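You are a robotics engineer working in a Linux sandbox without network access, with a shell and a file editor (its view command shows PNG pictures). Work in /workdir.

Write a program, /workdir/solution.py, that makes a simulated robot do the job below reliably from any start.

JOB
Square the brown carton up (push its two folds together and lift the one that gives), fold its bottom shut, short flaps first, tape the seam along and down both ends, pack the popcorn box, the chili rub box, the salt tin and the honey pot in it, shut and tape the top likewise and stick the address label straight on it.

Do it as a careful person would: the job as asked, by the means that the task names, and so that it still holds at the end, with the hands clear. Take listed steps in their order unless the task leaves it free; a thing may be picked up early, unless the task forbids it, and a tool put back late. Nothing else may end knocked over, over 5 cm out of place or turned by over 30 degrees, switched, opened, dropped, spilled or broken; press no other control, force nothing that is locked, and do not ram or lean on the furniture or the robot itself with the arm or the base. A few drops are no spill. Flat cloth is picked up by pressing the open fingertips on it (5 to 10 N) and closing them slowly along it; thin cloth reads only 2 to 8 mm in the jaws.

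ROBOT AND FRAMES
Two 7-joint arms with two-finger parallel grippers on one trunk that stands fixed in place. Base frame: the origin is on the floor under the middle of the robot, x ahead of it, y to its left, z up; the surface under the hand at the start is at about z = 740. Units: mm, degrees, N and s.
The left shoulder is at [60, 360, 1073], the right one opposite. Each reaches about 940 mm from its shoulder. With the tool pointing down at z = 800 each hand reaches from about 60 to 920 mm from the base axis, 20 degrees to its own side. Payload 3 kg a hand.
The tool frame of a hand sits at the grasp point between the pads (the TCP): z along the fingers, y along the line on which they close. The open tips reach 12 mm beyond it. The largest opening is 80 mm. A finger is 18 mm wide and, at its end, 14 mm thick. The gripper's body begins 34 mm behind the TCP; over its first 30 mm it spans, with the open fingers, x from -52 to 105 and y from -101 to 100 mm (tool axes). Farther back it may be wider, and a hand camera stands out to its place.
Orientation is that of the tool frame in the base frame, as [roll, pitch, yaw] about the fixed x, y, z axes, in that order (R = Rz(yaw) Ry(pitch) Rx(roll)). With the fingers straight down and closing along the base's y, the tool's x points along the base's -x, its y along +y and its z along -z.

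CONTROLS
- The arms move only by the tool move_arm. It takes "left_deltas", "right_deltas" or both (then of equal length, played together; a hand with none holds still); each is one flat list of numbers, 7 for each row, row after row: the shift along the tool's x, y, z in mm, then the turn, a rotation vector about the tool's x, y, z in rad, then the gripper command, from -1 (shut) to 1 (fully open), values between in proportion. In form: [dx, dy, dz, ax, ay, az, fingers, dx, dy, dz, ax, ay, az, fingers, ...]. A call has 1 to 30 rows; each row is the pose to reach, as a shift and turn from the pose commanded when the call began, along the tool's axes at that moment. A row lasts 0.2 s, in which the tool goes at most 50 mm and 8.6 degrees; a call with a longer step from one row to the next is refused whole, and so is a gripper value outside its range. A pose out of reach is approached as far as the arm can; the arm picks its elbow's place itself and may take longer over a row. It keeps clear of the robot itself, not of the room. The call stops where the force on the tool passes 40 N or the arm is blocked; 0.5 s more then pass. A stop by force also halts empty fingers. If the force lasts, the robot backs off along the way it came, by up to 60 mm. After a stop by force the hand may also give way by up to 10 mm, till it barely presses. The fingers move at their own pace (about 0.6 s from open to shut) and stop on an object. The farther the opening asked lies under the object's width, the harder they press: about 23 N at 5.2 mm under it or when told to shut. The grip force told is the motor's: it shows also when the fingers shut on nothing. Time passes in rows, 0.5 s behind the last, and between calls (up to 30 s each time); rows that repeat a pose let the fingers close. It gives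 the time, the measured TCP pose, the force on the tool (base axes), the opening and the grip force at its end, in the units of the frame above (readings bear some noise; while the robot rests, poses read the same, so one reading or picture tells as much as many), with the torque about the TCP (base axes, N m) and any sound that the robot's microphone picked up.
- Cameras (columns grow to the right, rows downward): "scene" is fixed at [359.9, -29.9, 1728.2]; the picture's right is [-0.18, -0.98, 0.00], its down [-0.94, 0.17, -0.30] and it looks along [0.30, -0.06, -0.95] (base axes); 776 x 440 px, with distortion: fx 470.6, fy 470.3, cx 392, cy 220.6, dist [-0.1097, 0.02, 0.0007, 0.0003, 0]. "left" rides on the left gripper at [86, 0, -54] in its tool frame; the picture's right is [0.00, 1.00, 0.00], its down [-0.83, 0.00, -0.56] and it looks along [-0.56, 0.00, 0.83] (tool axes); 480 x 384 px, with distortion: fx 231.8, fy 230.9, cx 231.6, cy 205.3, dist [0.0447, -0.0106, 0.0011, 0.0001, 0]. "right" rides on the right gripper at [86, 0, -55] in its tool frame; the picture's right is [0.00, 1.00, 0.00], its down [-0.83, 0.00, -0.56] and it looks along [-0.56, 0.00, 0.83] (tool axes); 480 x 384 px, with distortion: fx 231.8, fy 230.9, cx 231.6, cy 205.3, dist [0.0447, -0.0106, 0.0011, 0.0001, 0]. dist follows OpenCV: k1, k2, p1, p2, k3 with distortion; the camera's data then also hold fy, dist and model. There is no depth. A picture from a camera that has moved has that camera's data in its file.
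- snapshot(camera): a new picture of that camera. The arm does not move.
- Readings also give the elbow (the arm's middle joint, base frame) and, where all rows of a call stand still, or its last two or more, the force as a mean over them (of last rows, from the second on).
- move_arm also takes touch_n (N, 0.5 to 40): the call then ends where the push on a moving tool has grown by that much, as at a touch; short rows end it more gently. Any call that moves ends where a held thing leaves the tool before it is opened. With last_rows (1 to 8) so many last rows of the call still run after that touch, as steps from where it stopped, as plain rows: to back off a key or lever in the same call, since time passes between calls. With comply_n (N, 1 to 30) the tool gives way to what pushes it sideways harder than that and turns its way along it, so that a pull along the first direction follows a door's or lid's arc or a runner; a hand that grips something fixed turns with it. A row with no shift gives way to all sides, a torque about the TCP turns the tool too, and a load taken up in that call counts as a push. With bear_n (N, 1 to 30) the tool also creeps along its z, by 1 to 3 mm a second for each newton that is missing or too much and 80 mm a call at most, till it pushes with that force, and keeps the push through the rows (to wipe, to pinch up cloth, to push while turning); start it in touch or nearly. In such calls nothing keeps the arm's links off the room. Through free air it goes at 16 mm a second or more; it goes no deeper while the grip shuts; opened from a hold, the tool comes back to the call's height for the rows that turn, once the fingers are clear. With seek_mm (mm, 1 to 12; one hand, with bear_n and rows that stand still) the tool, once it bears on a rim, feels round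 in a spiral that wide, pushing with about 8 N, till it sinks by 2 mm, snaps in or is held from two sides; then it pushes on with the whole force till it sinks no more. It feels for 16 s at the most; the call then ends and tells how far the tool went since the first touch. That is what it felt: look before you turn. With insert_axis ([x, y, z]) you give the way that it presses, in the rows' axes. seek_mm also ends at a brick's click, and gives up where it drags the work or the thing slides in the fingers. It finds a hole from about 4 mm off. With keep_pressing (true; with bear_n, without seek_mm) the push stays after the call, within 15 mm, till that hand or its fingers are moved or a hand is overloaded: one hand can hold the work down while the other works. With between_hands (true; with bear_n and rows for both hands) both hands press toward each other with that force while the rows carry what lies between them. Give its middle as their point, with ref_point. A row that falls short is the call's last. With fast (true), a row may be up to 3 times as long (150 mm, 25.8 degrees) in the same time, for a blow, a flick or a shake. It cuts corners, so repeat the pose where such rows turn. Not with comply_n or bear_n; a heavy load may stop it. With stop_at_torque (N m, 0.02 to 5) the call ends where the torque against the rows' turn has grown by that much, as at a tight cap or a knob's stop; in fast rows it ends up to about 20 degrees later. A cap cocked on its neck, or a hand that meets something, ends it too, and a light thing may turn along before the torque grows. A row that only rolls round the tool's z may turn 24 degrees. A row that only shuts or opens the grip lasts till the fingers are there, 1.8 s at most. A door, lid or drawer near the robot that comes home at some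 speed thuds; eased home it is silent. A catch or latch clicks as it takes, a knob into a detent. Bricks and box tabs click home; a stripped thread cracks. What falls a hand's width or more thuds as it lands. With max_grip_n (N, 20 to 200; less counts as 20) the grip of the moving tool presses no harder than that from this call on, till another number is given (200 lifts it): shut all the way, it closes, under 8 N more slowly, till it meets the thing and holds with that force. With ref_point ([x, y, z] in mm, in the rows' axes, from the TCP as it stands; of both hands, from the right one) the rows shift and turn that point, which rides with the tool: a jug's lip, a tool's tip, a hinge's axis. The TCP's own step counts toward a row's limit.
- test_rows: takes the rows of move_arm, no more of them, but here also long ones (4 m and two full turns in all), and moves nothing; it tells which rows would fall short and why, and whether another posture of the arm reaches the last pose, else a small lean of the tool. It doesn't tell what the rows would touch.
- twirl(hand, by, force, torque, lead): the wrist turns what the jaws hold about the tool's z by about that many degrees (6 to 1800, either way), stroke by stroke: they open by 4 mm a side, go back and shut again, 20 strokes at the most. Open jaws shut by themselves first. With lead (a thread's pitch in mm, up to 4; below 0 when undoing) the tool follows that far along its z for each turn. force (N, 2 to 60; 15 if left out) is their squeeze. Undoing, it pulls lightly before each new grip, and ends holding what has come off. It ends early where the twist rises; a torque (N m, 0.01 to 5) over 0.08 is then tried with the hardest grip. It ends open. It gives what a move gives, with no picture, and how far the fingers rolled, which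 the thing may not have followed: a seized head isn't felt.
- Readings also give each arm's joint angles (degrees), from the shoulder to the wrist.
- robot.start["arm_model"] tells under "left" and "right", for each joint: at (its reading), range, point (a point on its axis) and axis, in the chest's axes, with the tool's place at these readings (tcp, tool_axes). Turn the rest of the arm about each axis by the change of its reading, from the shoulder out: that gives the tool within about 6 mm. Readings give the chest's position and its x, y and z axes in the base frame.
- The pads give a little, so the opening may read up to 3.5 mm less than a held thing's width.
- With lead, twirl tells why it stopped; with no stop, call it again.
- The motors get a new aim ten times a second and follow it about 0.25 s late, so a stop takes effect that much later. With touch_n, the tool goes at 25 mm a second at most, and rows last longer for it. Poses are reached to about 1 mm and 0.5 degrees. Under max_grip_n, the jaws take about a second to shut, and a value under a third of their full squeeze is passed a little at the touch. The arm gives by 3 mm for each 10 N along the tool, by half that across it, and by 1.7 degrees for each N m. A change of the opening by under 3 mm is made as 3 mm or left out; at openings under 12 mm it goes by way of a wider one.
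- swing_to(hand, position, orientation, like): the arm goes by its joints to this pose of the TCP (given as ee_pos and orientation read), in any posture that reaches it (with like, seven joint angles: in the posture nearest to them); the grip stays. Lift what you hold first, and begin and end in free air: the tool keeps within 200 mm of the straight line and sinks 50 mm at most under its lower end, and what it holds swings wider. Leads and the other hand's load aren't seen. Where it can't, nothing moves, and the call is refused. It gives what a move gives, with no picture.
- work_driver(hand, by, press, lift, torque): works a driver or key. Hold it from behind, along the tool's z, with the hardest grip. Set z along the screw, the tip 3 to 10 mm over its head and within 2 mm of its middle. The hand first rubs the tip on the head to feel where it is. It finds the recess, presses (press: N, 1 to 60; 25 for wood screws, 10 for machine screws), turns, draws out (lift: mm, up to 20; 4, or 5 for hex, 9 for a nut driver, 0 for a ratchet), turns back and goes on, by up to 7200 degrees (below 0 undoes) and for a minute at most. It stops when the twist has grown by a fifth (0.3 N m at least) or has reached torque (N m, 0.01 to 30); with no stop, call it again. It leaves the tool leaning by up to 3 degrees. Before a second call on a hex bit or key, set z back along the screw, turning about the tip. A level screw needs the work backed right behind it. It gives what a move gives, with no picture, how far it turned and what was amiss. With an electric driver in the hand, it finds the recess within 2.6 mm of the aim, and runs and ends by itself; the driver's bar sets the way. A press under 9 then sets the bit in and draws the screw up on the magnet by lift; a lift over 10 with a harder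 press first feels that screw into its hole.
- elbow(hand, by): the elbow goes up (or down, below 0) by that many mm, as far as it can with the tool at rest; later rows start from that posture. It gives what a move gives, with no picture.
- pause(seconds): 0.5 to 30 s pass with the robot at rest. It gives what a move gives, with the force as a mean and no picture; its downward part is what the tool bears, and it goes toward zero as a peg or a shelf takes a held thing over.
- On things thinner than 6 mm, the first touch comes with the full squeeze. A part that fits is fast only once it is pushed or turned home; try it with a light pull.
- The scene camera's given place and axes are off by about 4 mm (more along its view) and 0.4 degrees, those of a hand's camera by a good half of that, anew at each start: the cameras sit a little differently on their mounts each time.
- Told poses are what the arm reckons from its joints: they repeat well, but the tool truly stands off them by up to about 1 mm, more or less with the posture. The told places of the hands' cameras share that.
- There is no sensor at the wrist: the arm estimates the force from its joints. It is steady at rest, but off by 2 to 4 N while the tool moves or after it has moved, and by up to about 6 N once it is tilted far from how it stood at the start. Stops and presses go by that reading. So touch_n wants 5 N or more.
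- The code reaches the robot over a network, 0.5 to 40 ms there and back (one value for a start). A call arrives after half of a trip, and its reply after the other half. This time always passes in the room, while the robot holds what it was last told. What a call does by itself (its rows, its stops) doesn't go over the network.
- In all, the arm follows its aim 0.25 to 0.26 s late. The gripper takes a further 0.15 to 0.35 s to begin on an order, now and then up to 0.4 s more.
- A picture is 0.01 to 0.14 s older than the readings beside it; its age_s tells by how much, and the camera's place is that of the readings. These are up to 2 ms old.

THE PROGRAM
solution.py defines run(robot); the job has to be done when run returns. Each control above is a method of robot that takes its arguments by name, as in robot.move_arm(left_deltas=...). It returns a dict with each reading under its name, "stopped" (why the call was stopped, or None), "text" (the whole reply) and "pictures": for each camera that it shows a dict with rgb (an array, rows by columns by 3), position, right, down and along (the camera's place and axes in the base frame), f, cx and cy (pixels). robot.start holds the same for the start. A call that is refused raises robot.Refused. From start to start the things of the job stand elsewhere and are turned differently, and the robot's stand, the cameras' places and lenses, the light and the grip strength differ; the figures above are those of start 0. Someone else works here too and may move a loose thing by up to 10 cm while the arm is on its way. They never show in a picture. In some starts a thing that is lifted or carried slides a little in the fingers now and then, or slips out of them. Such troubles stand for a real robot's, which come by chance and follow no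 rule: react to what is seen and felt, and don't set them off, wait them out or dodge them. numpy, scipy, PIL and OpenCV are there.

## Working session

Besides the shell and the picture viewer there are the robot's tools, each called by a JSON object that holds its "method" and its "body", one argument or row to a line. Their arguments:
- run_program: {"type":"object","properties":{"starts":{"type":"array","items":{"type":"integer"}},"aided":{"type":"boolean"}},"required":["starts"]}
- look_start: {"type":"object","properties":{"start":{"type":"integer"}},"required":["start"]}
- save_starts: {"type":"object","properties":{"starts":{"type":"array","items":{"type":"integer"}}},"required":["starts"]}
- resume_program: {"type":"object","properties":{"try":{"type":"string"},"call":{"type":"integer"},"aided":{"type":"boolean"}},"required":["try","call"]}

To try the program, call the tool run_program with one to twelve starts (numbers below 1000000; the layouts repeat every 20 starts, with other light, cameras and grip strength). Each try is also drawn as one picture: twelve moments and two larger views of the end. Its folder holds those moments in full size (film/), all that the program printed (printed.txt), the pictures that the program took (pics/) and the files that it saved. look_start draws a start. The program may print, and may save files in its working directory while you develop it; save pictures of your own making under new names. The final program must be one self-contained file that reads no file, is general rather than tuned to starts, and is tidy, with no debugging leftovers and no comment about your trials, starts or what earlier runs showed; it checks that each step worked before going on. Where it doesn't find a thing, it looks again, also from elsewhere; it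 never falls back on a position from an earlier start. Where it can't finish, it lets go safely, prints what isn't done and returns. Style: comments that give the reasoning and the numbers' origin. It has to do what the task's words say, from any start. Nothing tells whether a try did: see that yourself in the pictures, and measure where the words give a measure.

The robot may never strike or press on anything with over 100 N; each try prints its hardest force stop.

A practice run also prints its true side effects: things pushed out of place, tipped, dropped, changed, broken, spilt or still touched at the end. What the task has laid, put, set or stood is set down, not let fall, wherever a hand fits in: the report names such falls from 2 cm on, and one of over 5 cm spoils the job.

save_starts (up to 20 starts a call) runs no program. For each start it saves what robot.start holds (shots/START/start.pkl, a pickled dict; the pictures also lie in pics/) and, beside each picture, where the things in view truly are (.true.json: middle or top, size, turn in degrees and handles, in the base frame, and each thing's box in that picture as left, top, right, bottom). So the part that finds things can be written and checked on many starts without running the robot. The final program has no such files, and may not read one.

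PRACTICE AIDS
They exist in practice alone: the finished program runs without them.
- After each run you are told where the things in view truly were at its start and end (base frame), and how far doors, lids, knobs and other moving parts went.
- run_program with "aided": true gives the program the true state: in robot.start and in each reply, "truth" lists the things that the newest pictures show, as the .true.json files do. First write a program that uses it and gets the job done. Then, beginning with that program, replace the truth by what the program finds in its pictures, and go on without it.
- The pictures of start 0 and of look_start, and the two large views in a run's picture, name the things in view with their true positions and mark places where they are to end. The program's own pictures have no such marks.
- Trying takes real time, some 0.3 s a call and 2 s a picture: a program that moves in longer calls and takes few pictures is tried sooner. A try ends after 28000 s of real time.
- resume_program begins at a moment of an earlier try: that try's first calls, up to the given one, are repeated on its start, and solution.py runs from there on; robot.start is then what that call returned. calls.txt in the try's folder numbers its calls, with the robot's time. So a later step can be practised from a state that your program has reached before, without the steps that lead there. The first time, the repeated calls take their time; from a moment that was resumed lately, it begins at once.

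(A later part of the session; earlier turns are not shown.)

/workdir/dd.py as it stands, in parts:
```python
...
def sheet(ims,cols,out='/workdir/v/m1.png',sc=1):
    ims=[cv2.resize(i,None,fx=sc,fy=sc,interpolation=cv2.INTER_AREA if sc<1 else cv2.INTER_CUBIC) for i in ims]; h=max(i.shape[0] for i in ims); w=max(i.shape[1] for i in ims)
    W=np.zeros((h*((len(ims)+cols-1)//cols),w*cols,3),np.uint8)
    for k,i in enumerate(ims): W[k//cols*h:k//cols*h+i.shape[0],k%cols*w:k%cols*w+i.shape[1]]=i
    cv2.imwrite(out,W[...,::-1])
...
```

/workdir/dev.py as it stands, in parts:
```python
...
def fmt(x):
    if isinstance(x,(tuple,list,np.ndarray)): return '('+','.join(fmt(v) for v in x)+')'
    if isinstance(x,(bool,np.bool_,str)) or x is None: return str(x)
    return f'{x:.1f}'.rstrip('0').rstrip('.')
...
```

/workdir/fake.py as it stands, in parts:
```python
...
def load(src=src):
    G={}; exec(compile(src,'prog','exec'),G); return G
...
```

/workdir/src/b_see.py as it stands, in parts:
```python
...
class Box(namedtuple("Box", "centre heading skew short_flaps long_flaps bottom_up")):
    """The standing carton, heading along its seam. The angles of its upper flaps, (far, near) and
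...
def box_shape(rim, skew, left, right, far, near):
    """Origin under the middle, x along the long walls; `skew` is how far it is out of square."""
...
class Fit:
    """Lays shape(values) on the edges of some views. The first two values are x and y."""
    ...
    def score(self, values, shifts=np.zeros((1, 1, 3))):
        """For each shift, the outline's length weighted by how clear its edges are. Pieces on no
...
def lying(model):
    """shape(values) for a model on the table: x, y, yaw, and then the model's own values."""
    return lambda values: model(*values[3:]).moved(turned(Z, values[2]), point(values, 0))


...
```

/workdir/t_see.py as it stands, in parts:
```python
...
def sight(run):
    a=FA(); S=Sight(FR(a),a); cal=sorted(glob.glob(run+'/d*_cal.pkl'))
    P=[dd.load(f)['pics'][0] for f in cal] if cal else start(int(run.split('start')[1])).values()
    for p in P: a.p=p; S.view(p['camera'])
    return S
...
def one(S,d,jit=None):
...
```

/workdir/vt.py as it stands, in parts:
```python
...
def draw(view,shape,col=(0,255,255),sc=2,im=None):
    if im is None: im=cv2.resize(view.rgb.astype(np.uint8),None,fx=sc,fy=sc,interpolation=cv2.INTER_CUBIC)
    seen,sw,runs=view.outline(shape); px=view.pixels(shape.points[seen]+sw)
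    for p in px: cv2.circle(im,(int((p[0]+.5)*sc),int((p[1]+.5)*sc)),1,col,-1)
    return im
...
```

```bash
cd /workdir; for s in 65 71 41; do echo "== $s"; grep -v "^    \. \|^      q\|feel\|mount\|in hand" runs/071_start$s/log.txt | cut -c1-230 | grep -n "box\|LET\|STOP\|CLEAR" | tail -32; done
```

```text
== 65
14:[102] d13 box  ((603.1,-215.8),9.9,-0.9,(88.2,95.8),(-0.9,0.4),True) ERR (-0.1,-0.1,-0.1,0,0.4,1.9,-1,0.5) s[0.85]
15:[110] d14 box  ((601.7,-215),10,-0.7,(90,90),(50.8,51.8),True) ERR (-0.5,-0.2,0,0.2,2.1,-3.8,-1.4,-0.9) s[0.95]
19:[163] d17 box  ((603.5,-213.2),10.8,-1,(90,90),(90,90),True) ERR (0.5,-0.4,0.8,0,-0.8,-3.8,-0.4,-0.2) s[0.77]
20:[183] d18 box  ((619.6,-339.8),-0.1,1.1,(-0,1.7),(-2,0.6),False) ERR (-0.5,-0,-0.1,0.2,-0,1.7,-1.6,0.1) s[0.81]
21:[193] d19 box  ((599.9,-240),54.9,0.6,(-0.3,0.8),(-0.3,0.1),False) ERR (-0.6,-1,-0.1,-0.3,-0.3,0.8,0.1,0.3) s[0.73]
22:[201] d20 box  ((599.1,-239.4),55.4,0.9,(-0.2,0.1),(-72.1,-70.8),False) ERR (-0.5,0.5,0.4,-0.1,-0.2,0.1,0.5,1.1) s[0.82]
23:[204] d21 good popcorn box ((700,48.8),-14.8,752,38) ERR (-1,-0.2,-0.8) s[0.93, 0.85, 0.85, 0.89]
24:[206] d22 good popcorn box ((700.2,48.5),-14.3,752,38) ERR (-0.8,-0.5,-0.3) s[0.97, 0.76, 0.77, 0.87]
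25:   [215] stow_good:1158 STOP row 11 (left hand): changed by as much as was asked  
27:[222] d25 good chili rub box ((727.2,150.4),-14.2,752,32) ERR (0.2,-1.6,-0.2) s[0.9, 0.83, 0.62, 0.87]
28:[224] d26 good chili rub box ((726.6,150.4),-14.3,752,32) ERR (-0.4,-1.6,-0.3) s[0.92, 0.72, 0.67, 0.85]
29:   [233] stow_good:1158 STOP row 12 (left hand): changed by as much as was asked  
33:   [251] stow_good:1158 STOP row 13 (left hand): changed by as much as was asked  
37:   [269] stow_good:1158 STOP row 11 (left hand): changed by as much as was asked  
39:[276] d37 box  ((598.9,-239.8),55.4,0.5,(-0.4,0.4),(-72.2,-70.8),False) ERR (-0.7,0.2,0.4,-0.5,-0.4,0.4,0.3,1.1) s[0.81]
40:[284] d38 box  ((600.1,-239),55.1,1.1,(89.4,92.8),(-71.5,-70.6),False) ERR (-0.5,-0,0.1,0.1,-1.8,-0.4,1,1.2) s[0.95]
41:[292] d39 box  ((599.9,-239.2),55.1,0.6,(89.5,92.5),(7.1,7.1),False) ERR (-0.7,-0.3,0.1,-0.4,-1.6,-0.7,-0.2,-0.1) s[0.84]
42:[302] d40 box  ((601.4,-216.5),10.5,0.9,(91.2,93.3),(6.2,1.1),False) ERR (0.8,-0.1,0.5,-0.1,0.1,0.2,-1,0.9) s[0.88]
43:[311] d41 box  ((601.1,-215.8),10.3,1,(90,90),(-8.1,41.6),False) ERR (0.5,-0.5,0.3,0,-1.1,-3.1,-49,0.3) s[0.8]
44:LET GO Trouble('the long flaps stand up again')
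45:[322] d42 box  ((601.1,-216),10.5,0.9,(85.4,83.5),(34.4,42),False) ERR (0.5,-0.7,0.5,-0.1,-5.7,-9.6,-6.5,0.7) s[0.9]
46:[331] d43 box  ((601.3,-216.1),10.2,1.1,(90,90),(-8.2,42),False) ERR (0.7,0.3,0.2,0.1,-1.1,-3.1,-49.7,0.1) s[0.83]
47:LET GO Trouble('the long flaps stand up again')
48:[342] d44 box  ((601.4,-216),10.4,1,(86.3,85.6),(-10.5,42.5),False) ERR (0.7,0.3,0.4,0,-4.8,-7.5,-52,0.6) s[0.84]
49:[351] d45 box  ((601.3,-216.2),10.2,1,(90,90),(-14.5,42.2),False) ERR (-0.4,0.1,0.2,0,-1.1,-3.1,-56.1,0.3) s[0.84]
50:LET GO Trouble('the long flaps stand up again')
51:[362] d46 box  ((601.4,-216.1),10.1,1,(85.8,85.6),(33.7,42.2),False) ERR (-0.2,0.2,0.1,0,-5.3,-7.5,-7.9,0.3) s[0.93]
52:[370] d47 box  ((601.5,-216),10.2,0.9,(90,90),(33.8,42.2),False) ERR (-0.1,0.3,0.2,-0.1,-1.1,-3.1,-7.8,0.3) s[0.91]
53:LET GO Trouble('the long flaps stand up again')
54:[382] d48 box  ((601.3,-216.1),10.1,1,(90,90),(-7.2,42.2),False) ERR (-0.4,0.2,0.1,-0,-1.1,-3.1,-48.8,0.3) s[0.81]
55:[390] d49 box  ((601.5,-216.1),10.2,0.8,(90,90),(34,41.8),False) ERR (-0.1,0.3,0.2,-0.2,-1.1,-3,-7.6,-0.1) s[0.93]
56:LET GO Trouble('the long flaps stand up again')
== 71
14:[102] d13 box  ((601.4,-214.4),9.9,-1.4,(89.3,96.1),(-0.1,0.2),True) ERR (0.5,1.4,-0.1,-0.3,1.5,1.8,-0.2,0.2) s[0.86]
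15:[110] d14 box  ((600.7,-213.5),9.8,-1.4,(90,90),(50.2,51),True) ERR (1,1.3,-0.2,-0.2,2,-4.2,-2,-1.8) s[0.98]
19:[163] d17 box  ((602.1,-212.7),10.4,-1.4,(90,90),(90,90),True) ERR (1.5,1.2,0.4,-0.1,-1.7,-4.1,-0.4,-0.4) s[0.77]
20:[183] d18 box  ((621.7,-338.6),-0.3,1,(0,1.4),(-1.7,0.4),False) ERR (-0,1.1,-0.3,-0.3,0,1.4,-1.4,-0.4) s[0.86]
21:[193] d19 box  ((600.4,-238.7),54.8,1.1,(0.4,-0.1),(-0.2,-0.4),False) ERR (0.6,0.9,-0.2,-0.2,0.4,-0.1,0.1,-0.2) s[0.74]
22:[201] d20 box  ((598.2,-239.1),55,0.9,(0.5,0.4),(-69.4,-72.6),False) ERR (-0.6,0.6,-0,-0.4,0.5,0.4,2.9,0.5) s[0.84]
23:[204] d21 good popcorn box ((697.1,51.2),-9.4,752,38) ERR (-0.9,1.2,-0.4) s[0.98, 0.95, 0.66, 0.71]
24:[206] d22 good popcorn box ((697.5,51.5),-9.6,752,38) ERR (-0.5,1.5,-0.6) s[0.99, 0.76, 0.79, 0.85]
25:   [215] stow_good:1158 STOP row 12 (left hand): changed by as much as was asked  
27:[222] d25 good chili rub box ((716.4,155.7),-8.9,752,32) ERR (1.4,0.7,0.1) s[0.96, 0.9, 0.81, 0.84]
28:[224] d26 good chili rub box ((715.2,155),-9.7,752,32) ERR (0.2,0,-0.7) s[0.94, 0.73, 0.67, 0.7]
29:   [233] stow_good:1158 STOP row 13 (left hand): changed by as much as was asked  
33:   [251] stow_good:1158 STOP row 13 (left hand): changed by as much as was asked  
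37:   [269] stow_good:1158 STOP row 12 (left hand): changed by as much as was asked  
39:[276] d37 box  ((598.6,-239.3),54.9,0.9,(0.2,0.4),(-70.6,-73.1),False) ERR (-0.2,1.3,-0.1,-0.4,0.2,0.4,1.7,0) s[0.87]
40:[284] d38 box  ((600.5,-237.1),54.6,2.2,(89.1,92.6),(-69.8,-73),False) ERR (0.6,1.5,-0.4,0.9,-1.8,-0.4,2.4,0) s[0.95]
41:[292] d39 box  ((599.4,-236.4),54.5,1.7,(91.1,93.9),(7.3,7.3),False) ERR (0.6,1.2,-0.5,0.4,0.3,1,0,-0.1) s[0.82]
42:[302] d40 box  ((600.4,-214.9),10.2,1,(91.9,92.9),(6.7,0.5),False) ERR (1.4,1.4,0.2,-0.3,1.1,0,-0.5,0.5) s[0.9]
43:[311] d41 box  ((600.4,-213.8),10,0.8,(90,90),(-44.2,39.7),False) ERR (1.4,1.5,-0,-0.5,-0.8,-2.9,-85.2,-0.9) s[0.81]
44:LET GO Trouble('the long flaps stand up again')
45:[322] d42 box  ((600.2,-214.6),9.9,1.1,(86.6,85.7),(76.1,40.5),False) ERR (1.2,0.6,-0.1,-0.2,-4.2,-7.2,35.1,-0.1) s[0.93]
46:[330] d43 box  ((599.7,-214.2),10,0.8,(90,90),(-44.4,40.1),False) ERR (0.7,1.1,-0,-0.5,-0.8,-2.9,-86.1,-1.1) s[0.83]
47:LET GO Trouble('the long flaps stand up again')
48:[342] d44 box  ((600.2,-214.6),9.9,1,(86.2,85),(76.3,41.1),False) ERR (1.2,0.7,-0.1,-0.3,-4.6,-7.9,34.6,-0.1) s[0.91]
49:[350] d45 box  ((600.1,-214.1),10,0.8,(90,90),(-44.1,40),False) ERR (1.1,2.1,0,-0.5,-0.8,-2.9,-85.8,-1.2) s[0.82]
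50:LET GO Trouble('the long flaps stand up again')
51:[361] d46 box  ((600.2,-214.8),9.9,1,(85.9,84.4),(38.7,41.3),False) ERR (1.2,1.4,-0.1,-0.3,-4.9,-8.5,-3,0.1) s[0.9]
52:[370] d47 box  ((600.3,-214),9.9,1,(90,90),(-44.5,40.5),False) ERR (0.3,1.3,-0.1,-0.3,-0.8,-2.8,-86.2,-0.7) s[0.83]
53:LET GO Trouble('the long flaps stand up again')
54:[381] d48 box  ((600.4,-214.8),9.8,1,(86.4,83.6),(76.3,41.1),False) ERR (0.4,0.5,-0.2,-0.3,-4.4,-9.2,34.6,-0.1) s[0.92]
55:[389] d49 box  ((600.3,-214.1),9.7,0.8,(90,90),(-44.4,40.2),False) ERR (0.3,1.1,-0.3,-0.5,-0.8,-2.8,-86.1,-1) s[0.82]
56:LET GO Trouble('the long flaps stand up again')
== 41
23:[202] d21 good popcorn box ((707.8,23.2),-4.1,752,38) ERR (1.8,0.2,-0.1) s[0.92, 0.89, 0.57, 0.55]
24:[204] d22 good popcorn box ((707.5,23.7),-3.6,752,38) ERR (1.5,0.7,0.4) s[0.96, 0.71, 0.73, 0.82]
25:   [213] stow_good:1158 STOP row 12 (left hand): changed by as much as was asked  
27:[220] d25 good chili rub box ((705.7,129.1),-4,740,46) ERR (-8.3,0.1,-0) s[0.79, 0.77, 0.84, 0.88]
28:[222] d26 good chili rub box ((714.6,128.5),-4,752,32) ERR (0.6,-0.5,0) s[0.96, 0.8, 0.8, 0.83]
29:   [231] stow_good:1158 STOP row 11 (left hand): changed by as much as was asked  
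33:   [249] stow_good:1158 STOP row 15 (left hand): changed by as much as was asked  
37:LET GO Trouble('the honey pot is no longer under the hand')
38:[269] d35 box  ((599.6,-243.2),55.4,0.5,(-0.5,0.1),(-71.7,-68.8),False) ERR (0.2,-1.9,0.4,-0.2,-0.5,0.1,0.7,3) s[0.82]
41:   [283] stow_good:1158 STOP row 14 (left hand): changed by as much as was asked  
43:[290] d40 box  ((599.6,-243.5),55.4,0.6,(-0.6,0.1),(-72.2,-69),False) ERR (0.2,-2.2,0.4,-0.1,-0.6,0.1,0.2,2.8) s[0.84]
44:[298] d41 box  ((600.1,-243.6),55.1,1,(89.8,93.7),(-71.7,-68.9),False) ERR (0.8,-2.3,0.1,0.3,0,0.1,0.6,2.9) s[0.95]
45:[306] d42 box  ((600.9,-244.2),55.5,0.5,(89.7,92.9),(7.5,7),False) ERR (0.5,-1.9,0.5,-0.2,-0.1,-0.6,0.2,-0.2) s[0.83]
46:[317] d43 box  ((603,-216.9),10.3,0.4,(90.9,94.5),(6.1,0.4),False) ERR (0.8,-2.5,0.3,-0.3,1.2,1,-1.1,0.5) s[0.86]
47:[325] d44 box  ((602.8,-216.6),10,0.6,(90,90),(-46.1,41.8),False) ERR (0.5,-1.2,0,-0.1,0.2,-3.5,-87,0.6) s[0.82]
48:LET GO Trouble('the long flaps stand up again')
49:[336] d45 box  ((603.2,-217.3),10.1,0.4,(86,84.1),(67,42.3),False) ERR (0.9,-1.9,0.1,-0.3,-3.8,-9.4,26.1,1.1) s[0.87]
50:[345] d46 box  ((602.9,-216.8),10.2,0.5,(90,90),(-45.4,41.9),False) ERR (0.7,-1.4,0.2,-0.2,0.2,-3.4,-86.9,0.1) s[0.82]
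51:LET GO Trouble('the long flaps stand up again')
52:[356] d47 box  ((602.9,-216.7),10.3,0.3,(88.4,85.7),(-45.4,41.9),False) ERR (0.7,-1.3,0.3,-0.4,-1.4,-7.7,-86.9,0.1) s[0.83]
53:[365] d48 box  ((603,-216.8),10.3,0.3,(88.3,85.2),(-45.5,41.2),False) ERR (0.8,-1.4,0.3,-0.4,-1.5,-8.2,-87,-0.6) s[0.84]
54:LET GO Trouble('the long flaps hang out again')
55:[376] d49 box  ((602.8,-217),10.1,0.5,(87,85.3),(-45.7,41.5),False) ERR (0.6,-1.5,0.1,-0.2,-2.8,-8.1,-87.2,-0.3) s[0.79]
56:[385] d50 box  ((603.1,-217),10.2,0.6,(87.5,86.1),(67.2,74.7),False) ERR (0.9,-1.6,0.2,-0.1,-2.3,-7.3,25.7,32.9) s[0.84]
57:[393] d51 box  ((602.6,-216.7),10.2,0.4,(90,90),(-45.5,42),False) ERR (0.4,-1.3,0.2,-0.3,0.2,-3.4,-87.1,0.1) s[0.82]
58:LET GO Trouble('the long flaps stand up again')
59:[404] d52 box  ((602.7,-216.6),10,0.5,(87.6,84.9),(-45.6,41.5),False) ERR (0.5,-1.2,0,-0.2,-2.2,-8.5,-87.2,-0.4) s[0.79]
60:[413] d53 box  ((602.7,-217.5),10.2,0.5,(87,85.1),(41.6,42.3),False) ERR (0.4,-2.1,0.2,-0.2,-2.8,-8.3,-0,0.4) s[0.91]
61:[422] d54 box  ((602.6,-217.2),10.2,0.5,(90,90),(41.6,42.4),False) ERR (0.3,-1.8,0.2,-0.2,0.2,-3.4,0,0.5) s[0.92]
65:[471] d57 box  ((603.6,-216.9),10.3,0.4,(90,90),(90,90),False) ERR (1.4,-1.4,0.3,-0.3,-1.5,-3.3,-0.4,-0.3) s[0.75]
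68:[492] d60 box  ((603.6,-217.9),10.3,0.5,(90,90),(90,90),False) ERR (1.4,-2.5,0.3,-0.2,-1.3,-3.3,-0.4,-0.2) s[0.8]
70:[502] d62 box  ((603.4,-218),10.4,0.5,(90,90),(90,90),False) ERR (1.2,-2.6,0.4,-0.2,-1.2,-3.3,-0.4,-0.2) s[0.83]
```

```bash
cd /workdir; grep -v "^      q\|mount\|in hand" runs/071_start64/log.txt | cut -c1-200 | sed -n 1,150p
```

```text
[2] d1 gun  ((619.1,-542.4),-16.1) ERR (-1.6,-1.1,-1.1) s[0.99]
[4] d2 gun  ((618.8,-541.5),-16) ERR (-1.9,-0.2,-1) s[0.97]
[15] d3 gun  ((586,-715.1),-1.1) ERR (-1,-1.1,-1.1) s[1.0]
[20] d5 sleeve  ((642.4,-66.5),-104.9,1.6) ERR (1.6,-1.2,-0.5,-0.4) s[0.83]
   feel drag_sleeve -4 (2.2,4.5,7.8)
[30] d6 sleeve  ((551.9,-201),-59,1.7) ERR (-0.4,0.7,-0,-0.3) s[0.79]
   feel pop_sleeve 12 (6.6,12.9,17.8,22.1,26.8)
[43] d7 sleeve  ((551.1,-201.3),-58.9,13.9) ERR (0.7,-0.6,0.1,-0.7) s[0.83]
[57] d8 sleeve  ((553,-204.9),-58.7,89.4) ERR (-0.4,-1.2,0.3,1) s[0.79]
[69] d9 box  ((593.5,-215.5),56.9,-14.2,(0.1,-1),(-1,0.8),True) ERR (1.9,-0.6,-0.1,-0.1,0.1,-0.6,-1.1,0.8) s[0.71]
[77] d10 box  ((592.3,-214.1),57.3,-0.7,(89.7,93.7),(-0.3,0.4),True) ERR (1.4,-0.5,0.3,-0,0.3,1.2,-0.4,0.4) s[0.74]
[86] d11 box  ((603,-216.1),10,-1.1,(91.1,95.8),(-0.8,0.2),True) ERR (0.7,-1.3,-0,-0.3,1.7,3.4,-0.9,0.3) s[0.84]
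[94] d12 box  ((603.1,-216.2),10,-1.3,(90,90),(51.2,51.9),True) ERR (0.9,-0.4,-0,-0.4,0.6,-2.4,-1.2,-0.8) s[0.91]
[96] d13 gun  ((585.9,-715.2),-1) ERR (-1.1,-1.2,-1) s[0.99]
   feel tape_seam -15 (12.4,14,17.4,20.3)
[105] d14 gun  ((585.1,-714.3),-1) ERR (-1.9,-0.3,-1) s[0.97]
    . [110] stick_tape:1041 L (0.2,0.1,21.3) R (-2.2,-2.2,-1) 78.2 22.1 
   sag 9.5
    . [112] stick_tape:1044 L (-0.4,0,22.1) R (-2.2,-2.4,-2.1) 78.2 22.1 
    . [113] stick_tape:1046 L (0.3,0.5,21.8) R (-3,-1.5,-2.6) 78.2 22.1 
    . [114] stick_tape:1048 L (-0.4,0.7,21.9) R (1.1,-0.8,-1.5) 78.4 22.7 rip
    . [115] stick_tape:1054 L (-0.3,1,22.3) R (-3.5,-1.4,-3.1) 78.4 22.1 
    . [120] run_tape:1060 L (-0.2,0.8,21.8) R (-3.1,-2.4,7.5) 78.4 22.1 snap, rip
   feel run_tape 9 (-0.5,-0.5,1.2,9)
   feel run_tape -11 (9,14,18.3)
    . [129] cut_tape:1079 L (-0.9,2.4,16.3) R (-6.9,-3.5,-1.7) 80.0 23.4 
    . [130] cut_tape:1083 L (-0.5,1.9,16.3) R (-1.9,-3.1,-1.4) 80.0 23.4 
    . [131] cut_tape:1083 L (-0.9,2.4,16.4) R (-2.5,-1.1,-1.5) 80.0 23.4 
    . [132] cut_tape:1083 L (-1.1,2.3,16.9) R (-3.5,-2.6,-1.1) 80.0 23.4 
    . [133] cut_tape:1083 L (-0.7,2.2,16.3) R (-0.8,-4,-2.2) 80.0 23.4 
    . [134] cut_tape:1083 L (-1.2,2.4,16.7) R (-1.6,-3.2,-2) 80.0 23.4 
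    . [135] cut_tape:1086 L (-1.1,2,17.6) R (-2.1,-1,-2.6) 80.0 23.4 
    . [136] cut_tape:1087 L (-1.1,2.7,17.4) R (-2.4,-1.5,-0.2) 80.0 22.1 snap
LET GO Trouble('the tape has not gone down the near end')
[153] d15 box  ((602.9,-213.8),10.4,-2.1,(90,90),(90,90),True) ERR (1.8,-1,0.4,-1.1,-2.6,-2.2,-0.4,-0.1) s[0.74]
[155] d16 gun  ((591.4,-714.3),-0.4) ERR (-0.6,-1.3,-0.4) s[1.0]
   feel tape_seam -15 (12.1,15.5,18.3,21.3)
[164] d17 gun  ((591.2,-713.2),-0.4) ERR (-0.8,-0.2,-0.4) s[0.98]
    . [169] stick_tape:1041 L (-0.2,0.7,23.8) R (-2.6,-2.1,-2.4) 79.8 22.1 
   sag 14.0
    . [171] stick_tape:1044 L (-0.2,0.9,23.1) R (-1,-1.3,-3.2) 79.8 22.1 
    . [172] stick_tape:1046 L (-0.1,1.3,23.1) R (-1.2,-2.3,-2.6) 79.8 22.1 
    . [173] stick_tape:1048 L (-0.3,1.2,23.5) R (2.3,-1.6,-2.3) 79.8 22.7 rip
    . [174] stick_tape:1054 L (0.4,1.7,23.2) R (-2.3,-2,-1.5) 79.8 22.1 
    . [179] run_tape:1060 L (0.4,1.1,23) R (-0.2,-1.3,6.7) 79.8 22.1 snap, rip
   feel run_tape 9 (0.6,1.5,2.2,10.4)
   feel run_tape -11 (8.9,13.9,17.3)
    . [188] cut_tape:1079 L (-2,0.9,15.2) R (-4.7,-2.9,-1.8) 80.0 23.4 rip
    . [189] cut_tape:1083 L (-2.9,1.6,16.4) R (-2.3,-2.2,-2.2) 80.0 23.4 
    . [190] cut_tape:1083 L (-1.7,0.9,15.4) R (-2.7,-0.8,-1.3) 80.0 23.4 
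    . [191] cut_tape:1083 L (-1.8,1.1,16) R (-3.7,0.1,-2.4) 80.0 23.4 
    . [192] cut_tape:1083 L (-1.4,0.7,15.6) R (-2.3,-2.3,-1.2) 80.0 23.4 
    . [193] cut_tape:1083 L (-1.3,0.6,15.5) R (-3,-1.6,-2.7) 80.0 23.4 
    . [194] cut_tape:1086 L (-1.4,0.4,15.6) R (-2.5,-1.4,-1.1) 80.0 23.4 
    . [195] cut_tape:1087 L (-2.8,-0.2,16.5) R (-2.1,-2.2,-3) 80.0 22.1 snap
[205] d18 box  ((602.9,-214.2),10.5,-2,(90,90),(90,90),True) ERR (0.9,-0.4,0.5,-1,-2.5,-2.2,-0.4,-0.1) s[0.74]
   feel flip_box 69 (3.2,6.1,9.2,12.8,16.4)
[226] d19 box  ((621.8,-340.8),-0.4,0.8,(0.4,2),(-2.5,1.3),False) ERR (-0.5,-1,-0.4,-0.2,0.4,2,-2.1,0.1) s[0.84]
[236] d20 box  ((600.9,-241),54.8,0.9,(-0.3,0),(-0.9,0.3),False) ERR (0.2,-1.2,-0.2,-0.2,-0.3,0,-0.5,0.3) s[0.74]
[244] d21 box  ((600.9,-240.8),54.6,0.9,(-0.4,0),(-72.3,-70.1),False) ERR (0.2,-1,-0.4,-0.2,-0.4,0,-0,0.8) s[0.88]
[247] d22 good popcorn box ((706.1,41.8),-7.2,752,38) ERR (0.1,-1.2,-0.2) s[1.0, 0.99, 0.86, 0.8]
[249] d23 good popcorn box ((705.4,42.1),-6.9,752,38) ERR (-0.6,-0.9,0.1) s[0.98, 0.72, 0.7, 0.89]
   [258] stow_good:1158 STOP row 10 (left hand): changed by as much as was asked  
   [260] stow_good L (1.2,2.4,1.1) R (-1,-0.9,0.4) w 80.0 79.7
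[265] d26 good chili rub box ((718.7,146.3),-6.4,752,32) ERR (0.7,-1.7,0.6) s[0.89, 0.88, 0.7, 0.84]
[267] d27 good chili rub box ((717.6,146.8),-6.9,752,32) ERR (-0.4,-1.2,0.1) s[0.93, 0.71, 0.66, 0.76]
   [276] stow_good:1158 STOP row 11 (left hand): changed by as much as was asked  
   [278] stow_good L (0.5,1.3,-0.3) R (-0.4,-1,1.4) w 80.0 79.7
[283] d30 good salt tin ((800.2,31.7),0,752,40) ERR (-0.8,-2.3,7) s[0.98, 0.93, 0.72, 0.7]
[285] d31 good salt tin ((800.7,32.6),0,752,40) ERR (-0.3,-1.4,7) s[0.94, 0.69, 0.62, 0.66]
   d32 still False
LET GO Trouble('the salt tin is not between the fingers')
[299] d33 box  ((600.9,-240.7),54.7,0.9,(-0.6,-0.1),(-72.7,-71),False) ERR (0.2,-0.9,-0.3,-0.2,-0.6,-0.1,-0.5,-0.1) s[0.85]
[302] d34 good salt tin ((800.5,32),0,752,40) ERR (-0.5,-2,7) s[1.0, 0.89, 0.7, 0.66]
[304] d35 good salt tin ((800.3,32.8),0,752,40) ERR (-0.7,-1.2,7) s[0.99, 0.7, 0.67, 0.62]
   [313] stow_good:1158 STOP row 12 (left hand): changed by as much as was asked  
   [315] stow_good L (0.3,2.3,0.3) R (-1.1,-0.7,0.3) w 69.1 79.7
[320] d38 good honey pot ((812.5,130.1),0,752,46) ERR (-0.5,-3.9,7) s[1.0, 0.98, 0.84, 0.84]
[322] d39 good honey pot ((813,131.4),0,752,46) ERR (-0,-2.6,7) s[0.99, 0.76, 0.71, 0.68]
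   [331] stow_good:1158 STOP row 13 (left hand): changed by as much as was asked  
   [333] stow_good L (0.3,1.4,-0.7) R (1,-0.9,0.5) w 65.0 79.7
[338] d42 box  ((600.5,-240.8),54.6,0.9,(-0.6,0.2),(-72.5,-69.8),False) ERR (-0.2,-0.9,-0.4,-0.2,-0.6,0.2,-0.3,1.1) s[0.86]
[347] d43 box  ((600.6,-240.8),54.4,1.6,(91.4,91.6),(-72.7,-68.8),False) ERR (-0.1,-1,-0.6,0.5,-0.2,0.6,-0.6,2) s[0.95]
[355] d44 box  ((601.2,-241),54.4,1.2,(91.5,91.3),(7.1,7.2),False) ERR (0.5,-1.2,-0.6,0.1,0,0.4,-0.1,-0) s[0.8]
[365] d45 box  ((602.2,-216.9),10.1,0.8,(93.7,92.5),(6,0.4),False) ERR (0.5,-0.6,0.1,-0.3,2.2,1.6,-1.2,0.2) s[0.89]
[373] d46 box  ((602.1,-216.6),9.7,0.9,(90,90),(41.4,42),False) ERR (0.3,-0.3,-0.3,-0.2,-1.4,-0.9,0.4,0.2) s[0.93]
[375] d47 gun  ((587.4,-714.3),-0.9) ERR (-1.6,-1.3,-0.9) s[1.0]
   feel tape_seam -13 (14,18,21.4)
[383] d48 gun  ((587.5,-713.6),-0.9) ERR (-1.5,-0.6,-0.9) s[0.96]
    . [388] stick_tape:1041 L (-1,3.9,22.4) R (-3.2,-1.4,-1.7) 78.2 22.1 
   sag 1.25
    . [390] stick_tape:1044 L (-1.2,4.8,22.5) R (-3.4,-1,-1.6) 78.4 22.1 
    . [391] stick_tape:1046 L (-1,3.6,22.5) R (-3.5,-2,-0.7) 78.4 22.1 
    . [392] stick_tape:1048 L (-1.4,3.7,22.8) R (0.3,-1.4,-0.2) 78.4 22.9 rip
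    . [393] stick_tape:1054 L (-0.8,4,22.4) R (-2.3,-3.8,-1.1) 78.4 22.1 
    . [397] run_tape:1060 L (-0.9,3.2,22.3) R (-2.8,-2.8,0.8) 78.6 22.1 snap, rip
   feel run_tape 9 (0.6,-0.6,2.5,9.6)
   feel run_tape -9 (10.6,16.2)
    . [406] cut_tape:1079 L (-2.9,4.3,15.6) R (-6.6,-3.5,-0.7) 80.0 23.0 
    . [407] cut_tape:1083 L (-2.4,3.8,14.9) R (-5.3,-2,-2.8) 80.0 23.0 
    . [408] cut_tape:1083 L (-2.9,4.1,15.3) R (-3.2,-2,-3.9) 80.0 23.0 
    . [409] cut_tape:1083 L (-2.8,4.7,15.8) R (-4,-2.8,-1.5) 80.0 23.0 
    . [410] cut_tape:1083 L (-2.7,4.6,15.9) R (-3.1,-2.8,-2.1) 80.0 23.0 
    . [411] cut_tape:1083 L (-2.2,3.5,14.8) R (-4.3,-1.2,-1.7) 80.0 23.0 
    . [412] cut_tape:1086 L (-2.4,4.3,15.5) R (-3,0,-1.2) 80.0 23.0 
    . [413] cut_tape:1087 L (-2,4,15) R (-2.6,-0.9,-1.6) 80.0 22.1 snap
LET GO Trouble('the tape has not gone down the near end')
[431] d49 box  ((601.9,-214.5),9.8,1,(90,90),(90,90),False) ERR (1.3,-0.2,-0.2,-0,-1.4,-1.4,-0.4,-0.1) s[0.74]
[433] d50 gun  ((586.1,-716.3),-1.2) ERR (-0.9,-1.3,-1.2) s[0.99]
   feel tape_seam -13 (16,19.2,22.8)
[441] d51 gun  ((586.1,-715.4),-1.1) ERR (-0.9,-0.4,-1.1) s[0.97]
    . [446] stick_tape:1041 L (-1.5,6.2,22.9) R (-0.8,-3.1,0.5) 79.8 22.1 
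   sag 18.25
    . [448] stick_tape:1044 L (-1.7,5.8,22.9) R (-3.1,-2.1,-2.1) 79.8 22.1 
    . [449] stick_tape:1046 L (-1.5,6.5,22.3) R (-2,-1.6,-0.9) 79.8 22.1 
    . [450] stick_tape:1048 L (-1.8,6.4,22.7) R (0.8,-0.8,-1.4) 79.8 22.7 
    . [451] stick_tape:1051 L (-1.6,6.2,22.5) R (-2.2,-3,-1.2) 79.8 22.1 
    . [452] stick_tape:1046 L (-1.1,5.8,22.1) R (-1.5,-2.1,-1.3) 79.8 22.1 
    . [453] stick_tape:1048 L (-1.9,6.2,22.6) R (1.8,-0.6,-3.1) 79.8 23.4 
    . [454] stick_tape:1051 L (-1.8,5.8,22.8) R (-2.3,-1.9,-2.9) 79.8 22.1 
LET GO Trouble("the tape does not stick to the carton's end")
[471] d52 box  ((602.3,-215.2),9.8,0.8,(90,90),(90,90),False) ERR (1.7,-0.8,-0.2,-0.2,-1.3,-1.4,-0.4,-0.3) s[0.7]
[473] d53 gun  ((589.1,-714.2),-0.8) ERR (-0.9,-2.2,-0.8) s[0.99]
   feel tape_seam -13 (15.9,19.5,23.1)
[481] d54 gun  ((588.8,-713.2),-0.7) ERR (-1.2,-1.2,-0.7) s[0.97]
    . [486] stick_tape:1041 L (-1.4,8.2,22.5) R (-3.1,-1.3,-0.7) 79.5 22.1 
   sag 18.25
    . [488] stick_tape:1044 L (-0.5,7,21.8) R (-2,-1.7,-2.5) 79.5 22.1 
    . [489] stick_tape:1046 L (-1.4,7.5,22.3) R (-2.4,-2,-3.2) 79.5 22.1 
    . [490] stick_tape:1048 L (-1.2,7.6,22) R (1.6,-2.9,-2.2) 79.5 22.7 
    . [491] stick_tape:1051 L (-0.9,7.5,22.4) R (-2.8,-1.7,-2.3) 79.5 22.1 
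    . [492] stick_tape:1046 L (-1.3,7.3,22.8) R (-2.6,-1.5,-3) 79.5 22.1 
    . [493] stick_tape:1048 L (-1.2,7,22.3) R (2.3,-0.6,-1.9) 79.5 23.4 
    . [494] stick_tape:1051 L (-1.4,7.4,22.7) R (-1.2,-2.9,-0.8) 79.5 22.1 
LET GO Trouble("the tape does not stick to the carton's end")
[511] d55 box  ((602.2,-215.9),9.9,0.7,(90,90),(90,90),False) ERR (1.8,-0.5,-0.1,-0.2,-1.3,-1.3,-0.4,-0.4) s[0.71]
[513] d56 gun  ((589.1,-716.1),-1) ERR (-1.9,-2.1,-1) s[1.0]
   feel tape_seam -13 (15.7,19.1,22.5)
[521] d57 gun  ((589.6,-714.5),-0.8) ERR (-1.4,-0.5,-0.8) s[0.97]
    . [526] stick_tape:1041 L (-3.6,9.5,24.1) R (-2.4,-2.1,-1.1) 79.8 22.1 
   sag 1.75
    . [528] stick_tape:1044 L (-2.8,7.8,23) R (-3.1,-2.9,-4) 79.8 22.1 
    . [529] stick_tape:1046 L (-2.4,8.1,22.8) R (-1.5,-2.8,-2.5) 79.8 22.1 
    . [530] stick_tape:1048 L (-2.7,8.3,23.4) R (1.3,-2.8,-3.9) 79.8 22.7 rip
    . [531] stick_tape:1054 L (-2.3,7.8,22.8) R (-1.9,-1.7,-2.4) 80.0 22.1 
    . [536] run_tape:1060 L (-2,7.4,22.8) R (-0.3,-2.7,9.2) 80.0 22.1 snap, rip
   feel run_tape 9 (-0.9,-0.3,2.5,10.7)
   feel run_tape -11 (10.1,15.5,19.1)
    . [545] cut_tape:1079 L (-3.5,6.6,19.5) R (-4.8,-2.1,-2.3) 80.0 23.4 
    . [546] cut_tape:1083 L (-3.5,6.3,19.6) R (-1.5,-3.3,-1.5) 80.0 23.4 
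```

```bash
cd /workdir; cat vt.py dd.py | head -80; grep -v "^      q\|mount\|in hand" runs/071_start64/log.txt | cut -c1-200 | sed -n 151,220p
```

```text
import numpy as np, cv2, pickle, time, dd
exec(open('/workdir/src/a_base.py').read()); exec(open('/workdir/src/b_see.py').read())
def draw(view,shape,col=(0,255,255),sc=2,im=None):
    if im is None: im=cv2.resize(view.rgb.astype(np.uint8),None,fx=sc,fy=sc,interpolation=cv2.INTER_CUBIC)
    seen,sw,runs=view.outline(shape); px=view.pixels(shape.points[seen]+sw)
    for p in px: cv2.circle(im,(int((p[0]+.5)*sc),int((p[1]+.5)*sc)),1,col,-1)
    return im
def start(s):
    st=pickle.load(open(f'/workdir/shots/{s}/start.pkl','rb')); out={}
    for h in HANDS:
        p=dict(st['pictures'][h]); p['tool']={h:(np.array(st[h+'_ee_pos']),Rotation.from_euler('xyz',st[h+'_orientation'],degrees=True).as_matrix())}; p['camera']=h; out[h]=p
    return out
import pickle,glob,cv2,numpy as np
def load(f):
    d=pickle.load(open(f,'rb'))
    for p in d['pics']: p['rgb']=np.ascontiguousarray(cv2.imdecode(p['png'],1)[...,::-1])
    return d
def get(run,n): return load(glob.glob(f'/workdir/runs/{run}_*/d{n:03d}_*.pkl')[0])
def sheet(ims,cols,out='/workdir/v/m1.png',sc=1):
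    ims=[cv2.resize(i,None,fx=sc,fy=sc,interpolation=cv2.INTER_AREA if sc<1 else cv2.INTER_CUBIC) for i in ims]; h=max(i.shape[0] for i in ims); w=max(i.shape[1] for i in ims)
    W=np.zeros((h*((len(ims)+cols-1)//cols),w*cols,3),np.uint8)
    for k,i in enumerate(ims): W[k//cols*h:k//cols*h+i.shape[0],k%cols*w:k%cols*w+i.shape[1]]=i
    cv2.imwrite(out,W[...,::-1])
if __name__=='__main__':
    import sys
    sheet([p['rgb'] for n in sys.argv[3:] for p in get(sys.argv[1],int(n))['pics']],int(sys.argv[2]))
    . [547] cut_tape:1083 L (-3.3,6,19.4) R (-2.4,-2.1,-2.2) 80.0 23.4 
    . [548] cut_tape:1083 L (-3.1,6,18.9) R (-3.5,-1,-1.6) 80.0 23.4 
    . [549] cut_tape:1083 L (-2.8,5.1,19) R (-3,-2.6,-1.7) 80.0 23.4 
    . [550] cut_tape:1083 L (-2.9,5.3,18.9) R (-3.6,-3.3,0.5) 80.0 23.4 
    . [551] cut_tape:1086 L (-2.8,5.6,19.3) R (-1.2,-2,-2.8) 80.0 23.4 
    . [552] cut_tape:1087 L (-3.3,6.1,20.1) R (-2.6,-2.2,-1.1) 80.0 22.1 snap
LET GO Trouble('the tape has not gone down the near end')
[570] d58 box  ((602.4,-214.3),10.3,0.5,(90,90),(90,90),False) ERR (0.6,-1.1,-0.7,-0.4,-1.3,-1.5,-0.4,-0.1) s[0.75]
[572] d59 gun  ((586.5,-714.4),-0.8) ERR (-0.5,-1.4,-0.8) s[0.99]
   feel tape_seam -13 (15.1,18.2,21.8)
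[580] d60 gun  ((584.8,-713.9),-0.8) ERR (-2.2,-0.9,-0.8) s[0.98]
    . [585] stick_tape:1041 L (-4.1,8.2,22.6) R (-2.7,-2.3,-2.7) 79.5 22.1 
   sag 18.5
    . [587] stick_tape:1044 L (-3.5,6.8,21.3) R (-2.4,-2.8,-2.8) 79.5 22.1 
    . [588] stick_tape:1046 L (-3.5,7.6,22.2) R (0.1,-0.5,-2) 79.5 22.1 
    . [589] stick_tape:1048 L (-4,7.3,22.4) R (-0.1,-1.2,-3.8) 79.5 22.7 
    . [590] stick_tape:1051 L (-3.5,6.9,21.8) R (-3.6,-2.4,-2) 79.5 22.1 
    . [591] stick_tape:1046 L (-3.2,6.9,21.9) R (-0.6,-2,-2.1) 79.5 22.1 
    . [592] stick_tape:1048 L (-3.7,7.3,22.4) R (2.4,-1.3,-2.9) 79.5 23.4 
    . [593] stick_tape:1051 L (-3.1,6.7,21.7) R (-1.9,-0.7,-1.1) 79.5 22.1 
LET GO Trouble("the tape does not stick to the carton's end")
real 2322 cpu 48
```

```bash
cd /workdir; cat > t_one.py <<'E'
from t_see import *
ims=[]
for run,n in (('071_start65',41),('071_start71',41),('071_start41',44)):
    S=sight('runs/'+run); d=dd.load(glob.glob(f'runs/{run}/d{n:03d}*')[0]); out,V=one(S,d); t=Box(*d['true'])
    print(fmt(out),fmt(t))
    sh=lying(lambda *a: box_shape(out.rim,*a))
    fit=Fit(V,lying(lambda *a: box_shape(out.rim,*a,90,90)))
    base=np.array([*out.centre,out.heading,out.skew,*out.long_flaps])
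    sc=[]
    for a in range(-90,91,5):
        v=base.copy(); v[4]=a; sc.append((a,int(fit.score(v)[0]),[int(Fit([x],fit.shape).score(v)[0]) for x in V]))
    print(sc)
    v=base.copy(); v[4]=t.long_flaps[0]
    for x in V: ims.append(draw(x,fit.shape(v),sc=2))
dd.sheet(ims,2,sc=0.75)
E
OMP_NUM_THREADS=1 python t_one.py
```

```text
((601.1,-215.8),10.3,1,(90,90),(-8.1,41.6),False) ((600.6,-215.3),10,1,(91.1,93.1),(40.9,41.3),False)
[(-90, 452, [186, 265]), (-85, 450, [186, 264]), (-80, 451, [188, 263]), (-75, 467, [190, 277]), (-70, 470, [189, 281]), (-65, 461, [183, 277]), (-60, 456, [185, 271]), (-55, 441, [175, 266]), (-50, 448, [182, 266]), (-45, 477, [214, 263]), (-40, 468, [207, 260]), (-35, 483, [223, 260]), (-30, 484, [222, 262]), (-25, 486, [219, 266]), (-20, 486, [216, 269]), (-15, 508, [232, 276]), (-10, 509, [228, 281]), (-5, 509, [226, 282]), (0, 483, [219, 264]), (5, 487, [219, 267]), (10, 479, [213, 265]), (15, 475, [207, 267]), (20, 465, [201, 263]), (25, 454, [198, 256]), (30, 500, [225, 274]), (35, 514, [252, 262]), (40, 510, [256, 254]), (45, 492, [251, 241]), (50, 496, [249, 247]), (55, 492, [244, 248]), (60, 486, [242, 243]), (65, 488, [244, 244]), (70, 496, [247, 248]), (75, 501, [245, 256]), (80, 470, [233, 236]), (85, 460, [222, 238]), (90, 488, [230, 257])]
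((600.4,-213.8),10,0.8,(90,90),(-44.2,39.7),False) ((599,-215.3),10,1.3,(90.8,92.9),(41,40.6),False)
[(-90, 517, [228, 288]), (-85, 522, [232, 290]), (-80, 527, [234, 293]), (-75, 522, [233, 288]), (-70, 527, [236, 291]), (-65, 526, [231, 294]), (-60, 526, [230, 296]), (-55, 527, [228, 298]), (-50, 532, [233, 299]), (-45, 597, [298, 298]), (-40, 563, [263, 299]), (-35, 571, [271, 299]), (-30, 577, [277, 299]), (-25, 565, [264, 301]), (-20, 566, [263, 302]), (-15, 584, [284, 300]), (-10, 573, [275, 297]), (-5, 559, [268, 290]), (0, 546, [256, 290]), (5, 548, [258, 290]), (10, 540, [251, 289]), (15, 529, [246, 283]), (20, 529, [243, 285]), (25, 522, [236, 286]), (30, 556, [255, 300]), (35, 587, [302, 285]), (40, 594, [315, 278]), (45, 582, [316, 266]), (50, 572, [313, 259]), (55, 577, [307, 270]), (60, 569, [307, 261]), (65, 571, [305, 266]), (70, 567, [302, 265]), (75, 574, [299, 275]), (80, 529, [270, 259]), (85, 528, [270, 258]), (90, 559, [276, 283])]
((602.8,-216.6),10,0.6,(90,90),(-46.1,41.8),False) ((602.2,-215.4),10,0.7,(89.8,93.5),(40.9,41.2),False)
[(-90, 450, [187, 263]), (-85, 449, [185, 263]), (-80, 445, [185, 259]), (-75, 447, [187, 260]), (-70, 445, [184, 261]), (-65, 440, [177, 263]), (-60, 441, [170, 271]), (-55, 458, [180, 277]), (-50, 453, [173, 279]), (-45, 519, [239, 279]), (-40, 488, [209, 279]), (-35, 499, [219, 280]), (-30, 498, [219, 279]), (-25, 492, [212, 279]), (-20, 492, [216, 275]), (-15, 499, [235, 263]), (-10, 491, [227, 264]), (-5, 486, [224, 261]), (0, 476, [214, 261]), (5, 470, [209, 260]), (10, 471, [210, 260]), (15, 455, [198, 257]), (20, 463, [198, 265]), (25, 480, [201, 279]), (30, 503, [239, 264]), (35, 501, [256, 245]), (40, 509, [258, 251]), (45, 498, [254, 243]), (50, 481, [248, 233]), (55, 485, [244, 240]), (60, 478, [246, 231]),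 (65, 488, [244, 244]), (70, 484, [240, 243]), (75, 474, [233, 241]), (80, 454, [223, 231]), (85, 447, [215, 231]), (90, 477, [222, 254])]
```

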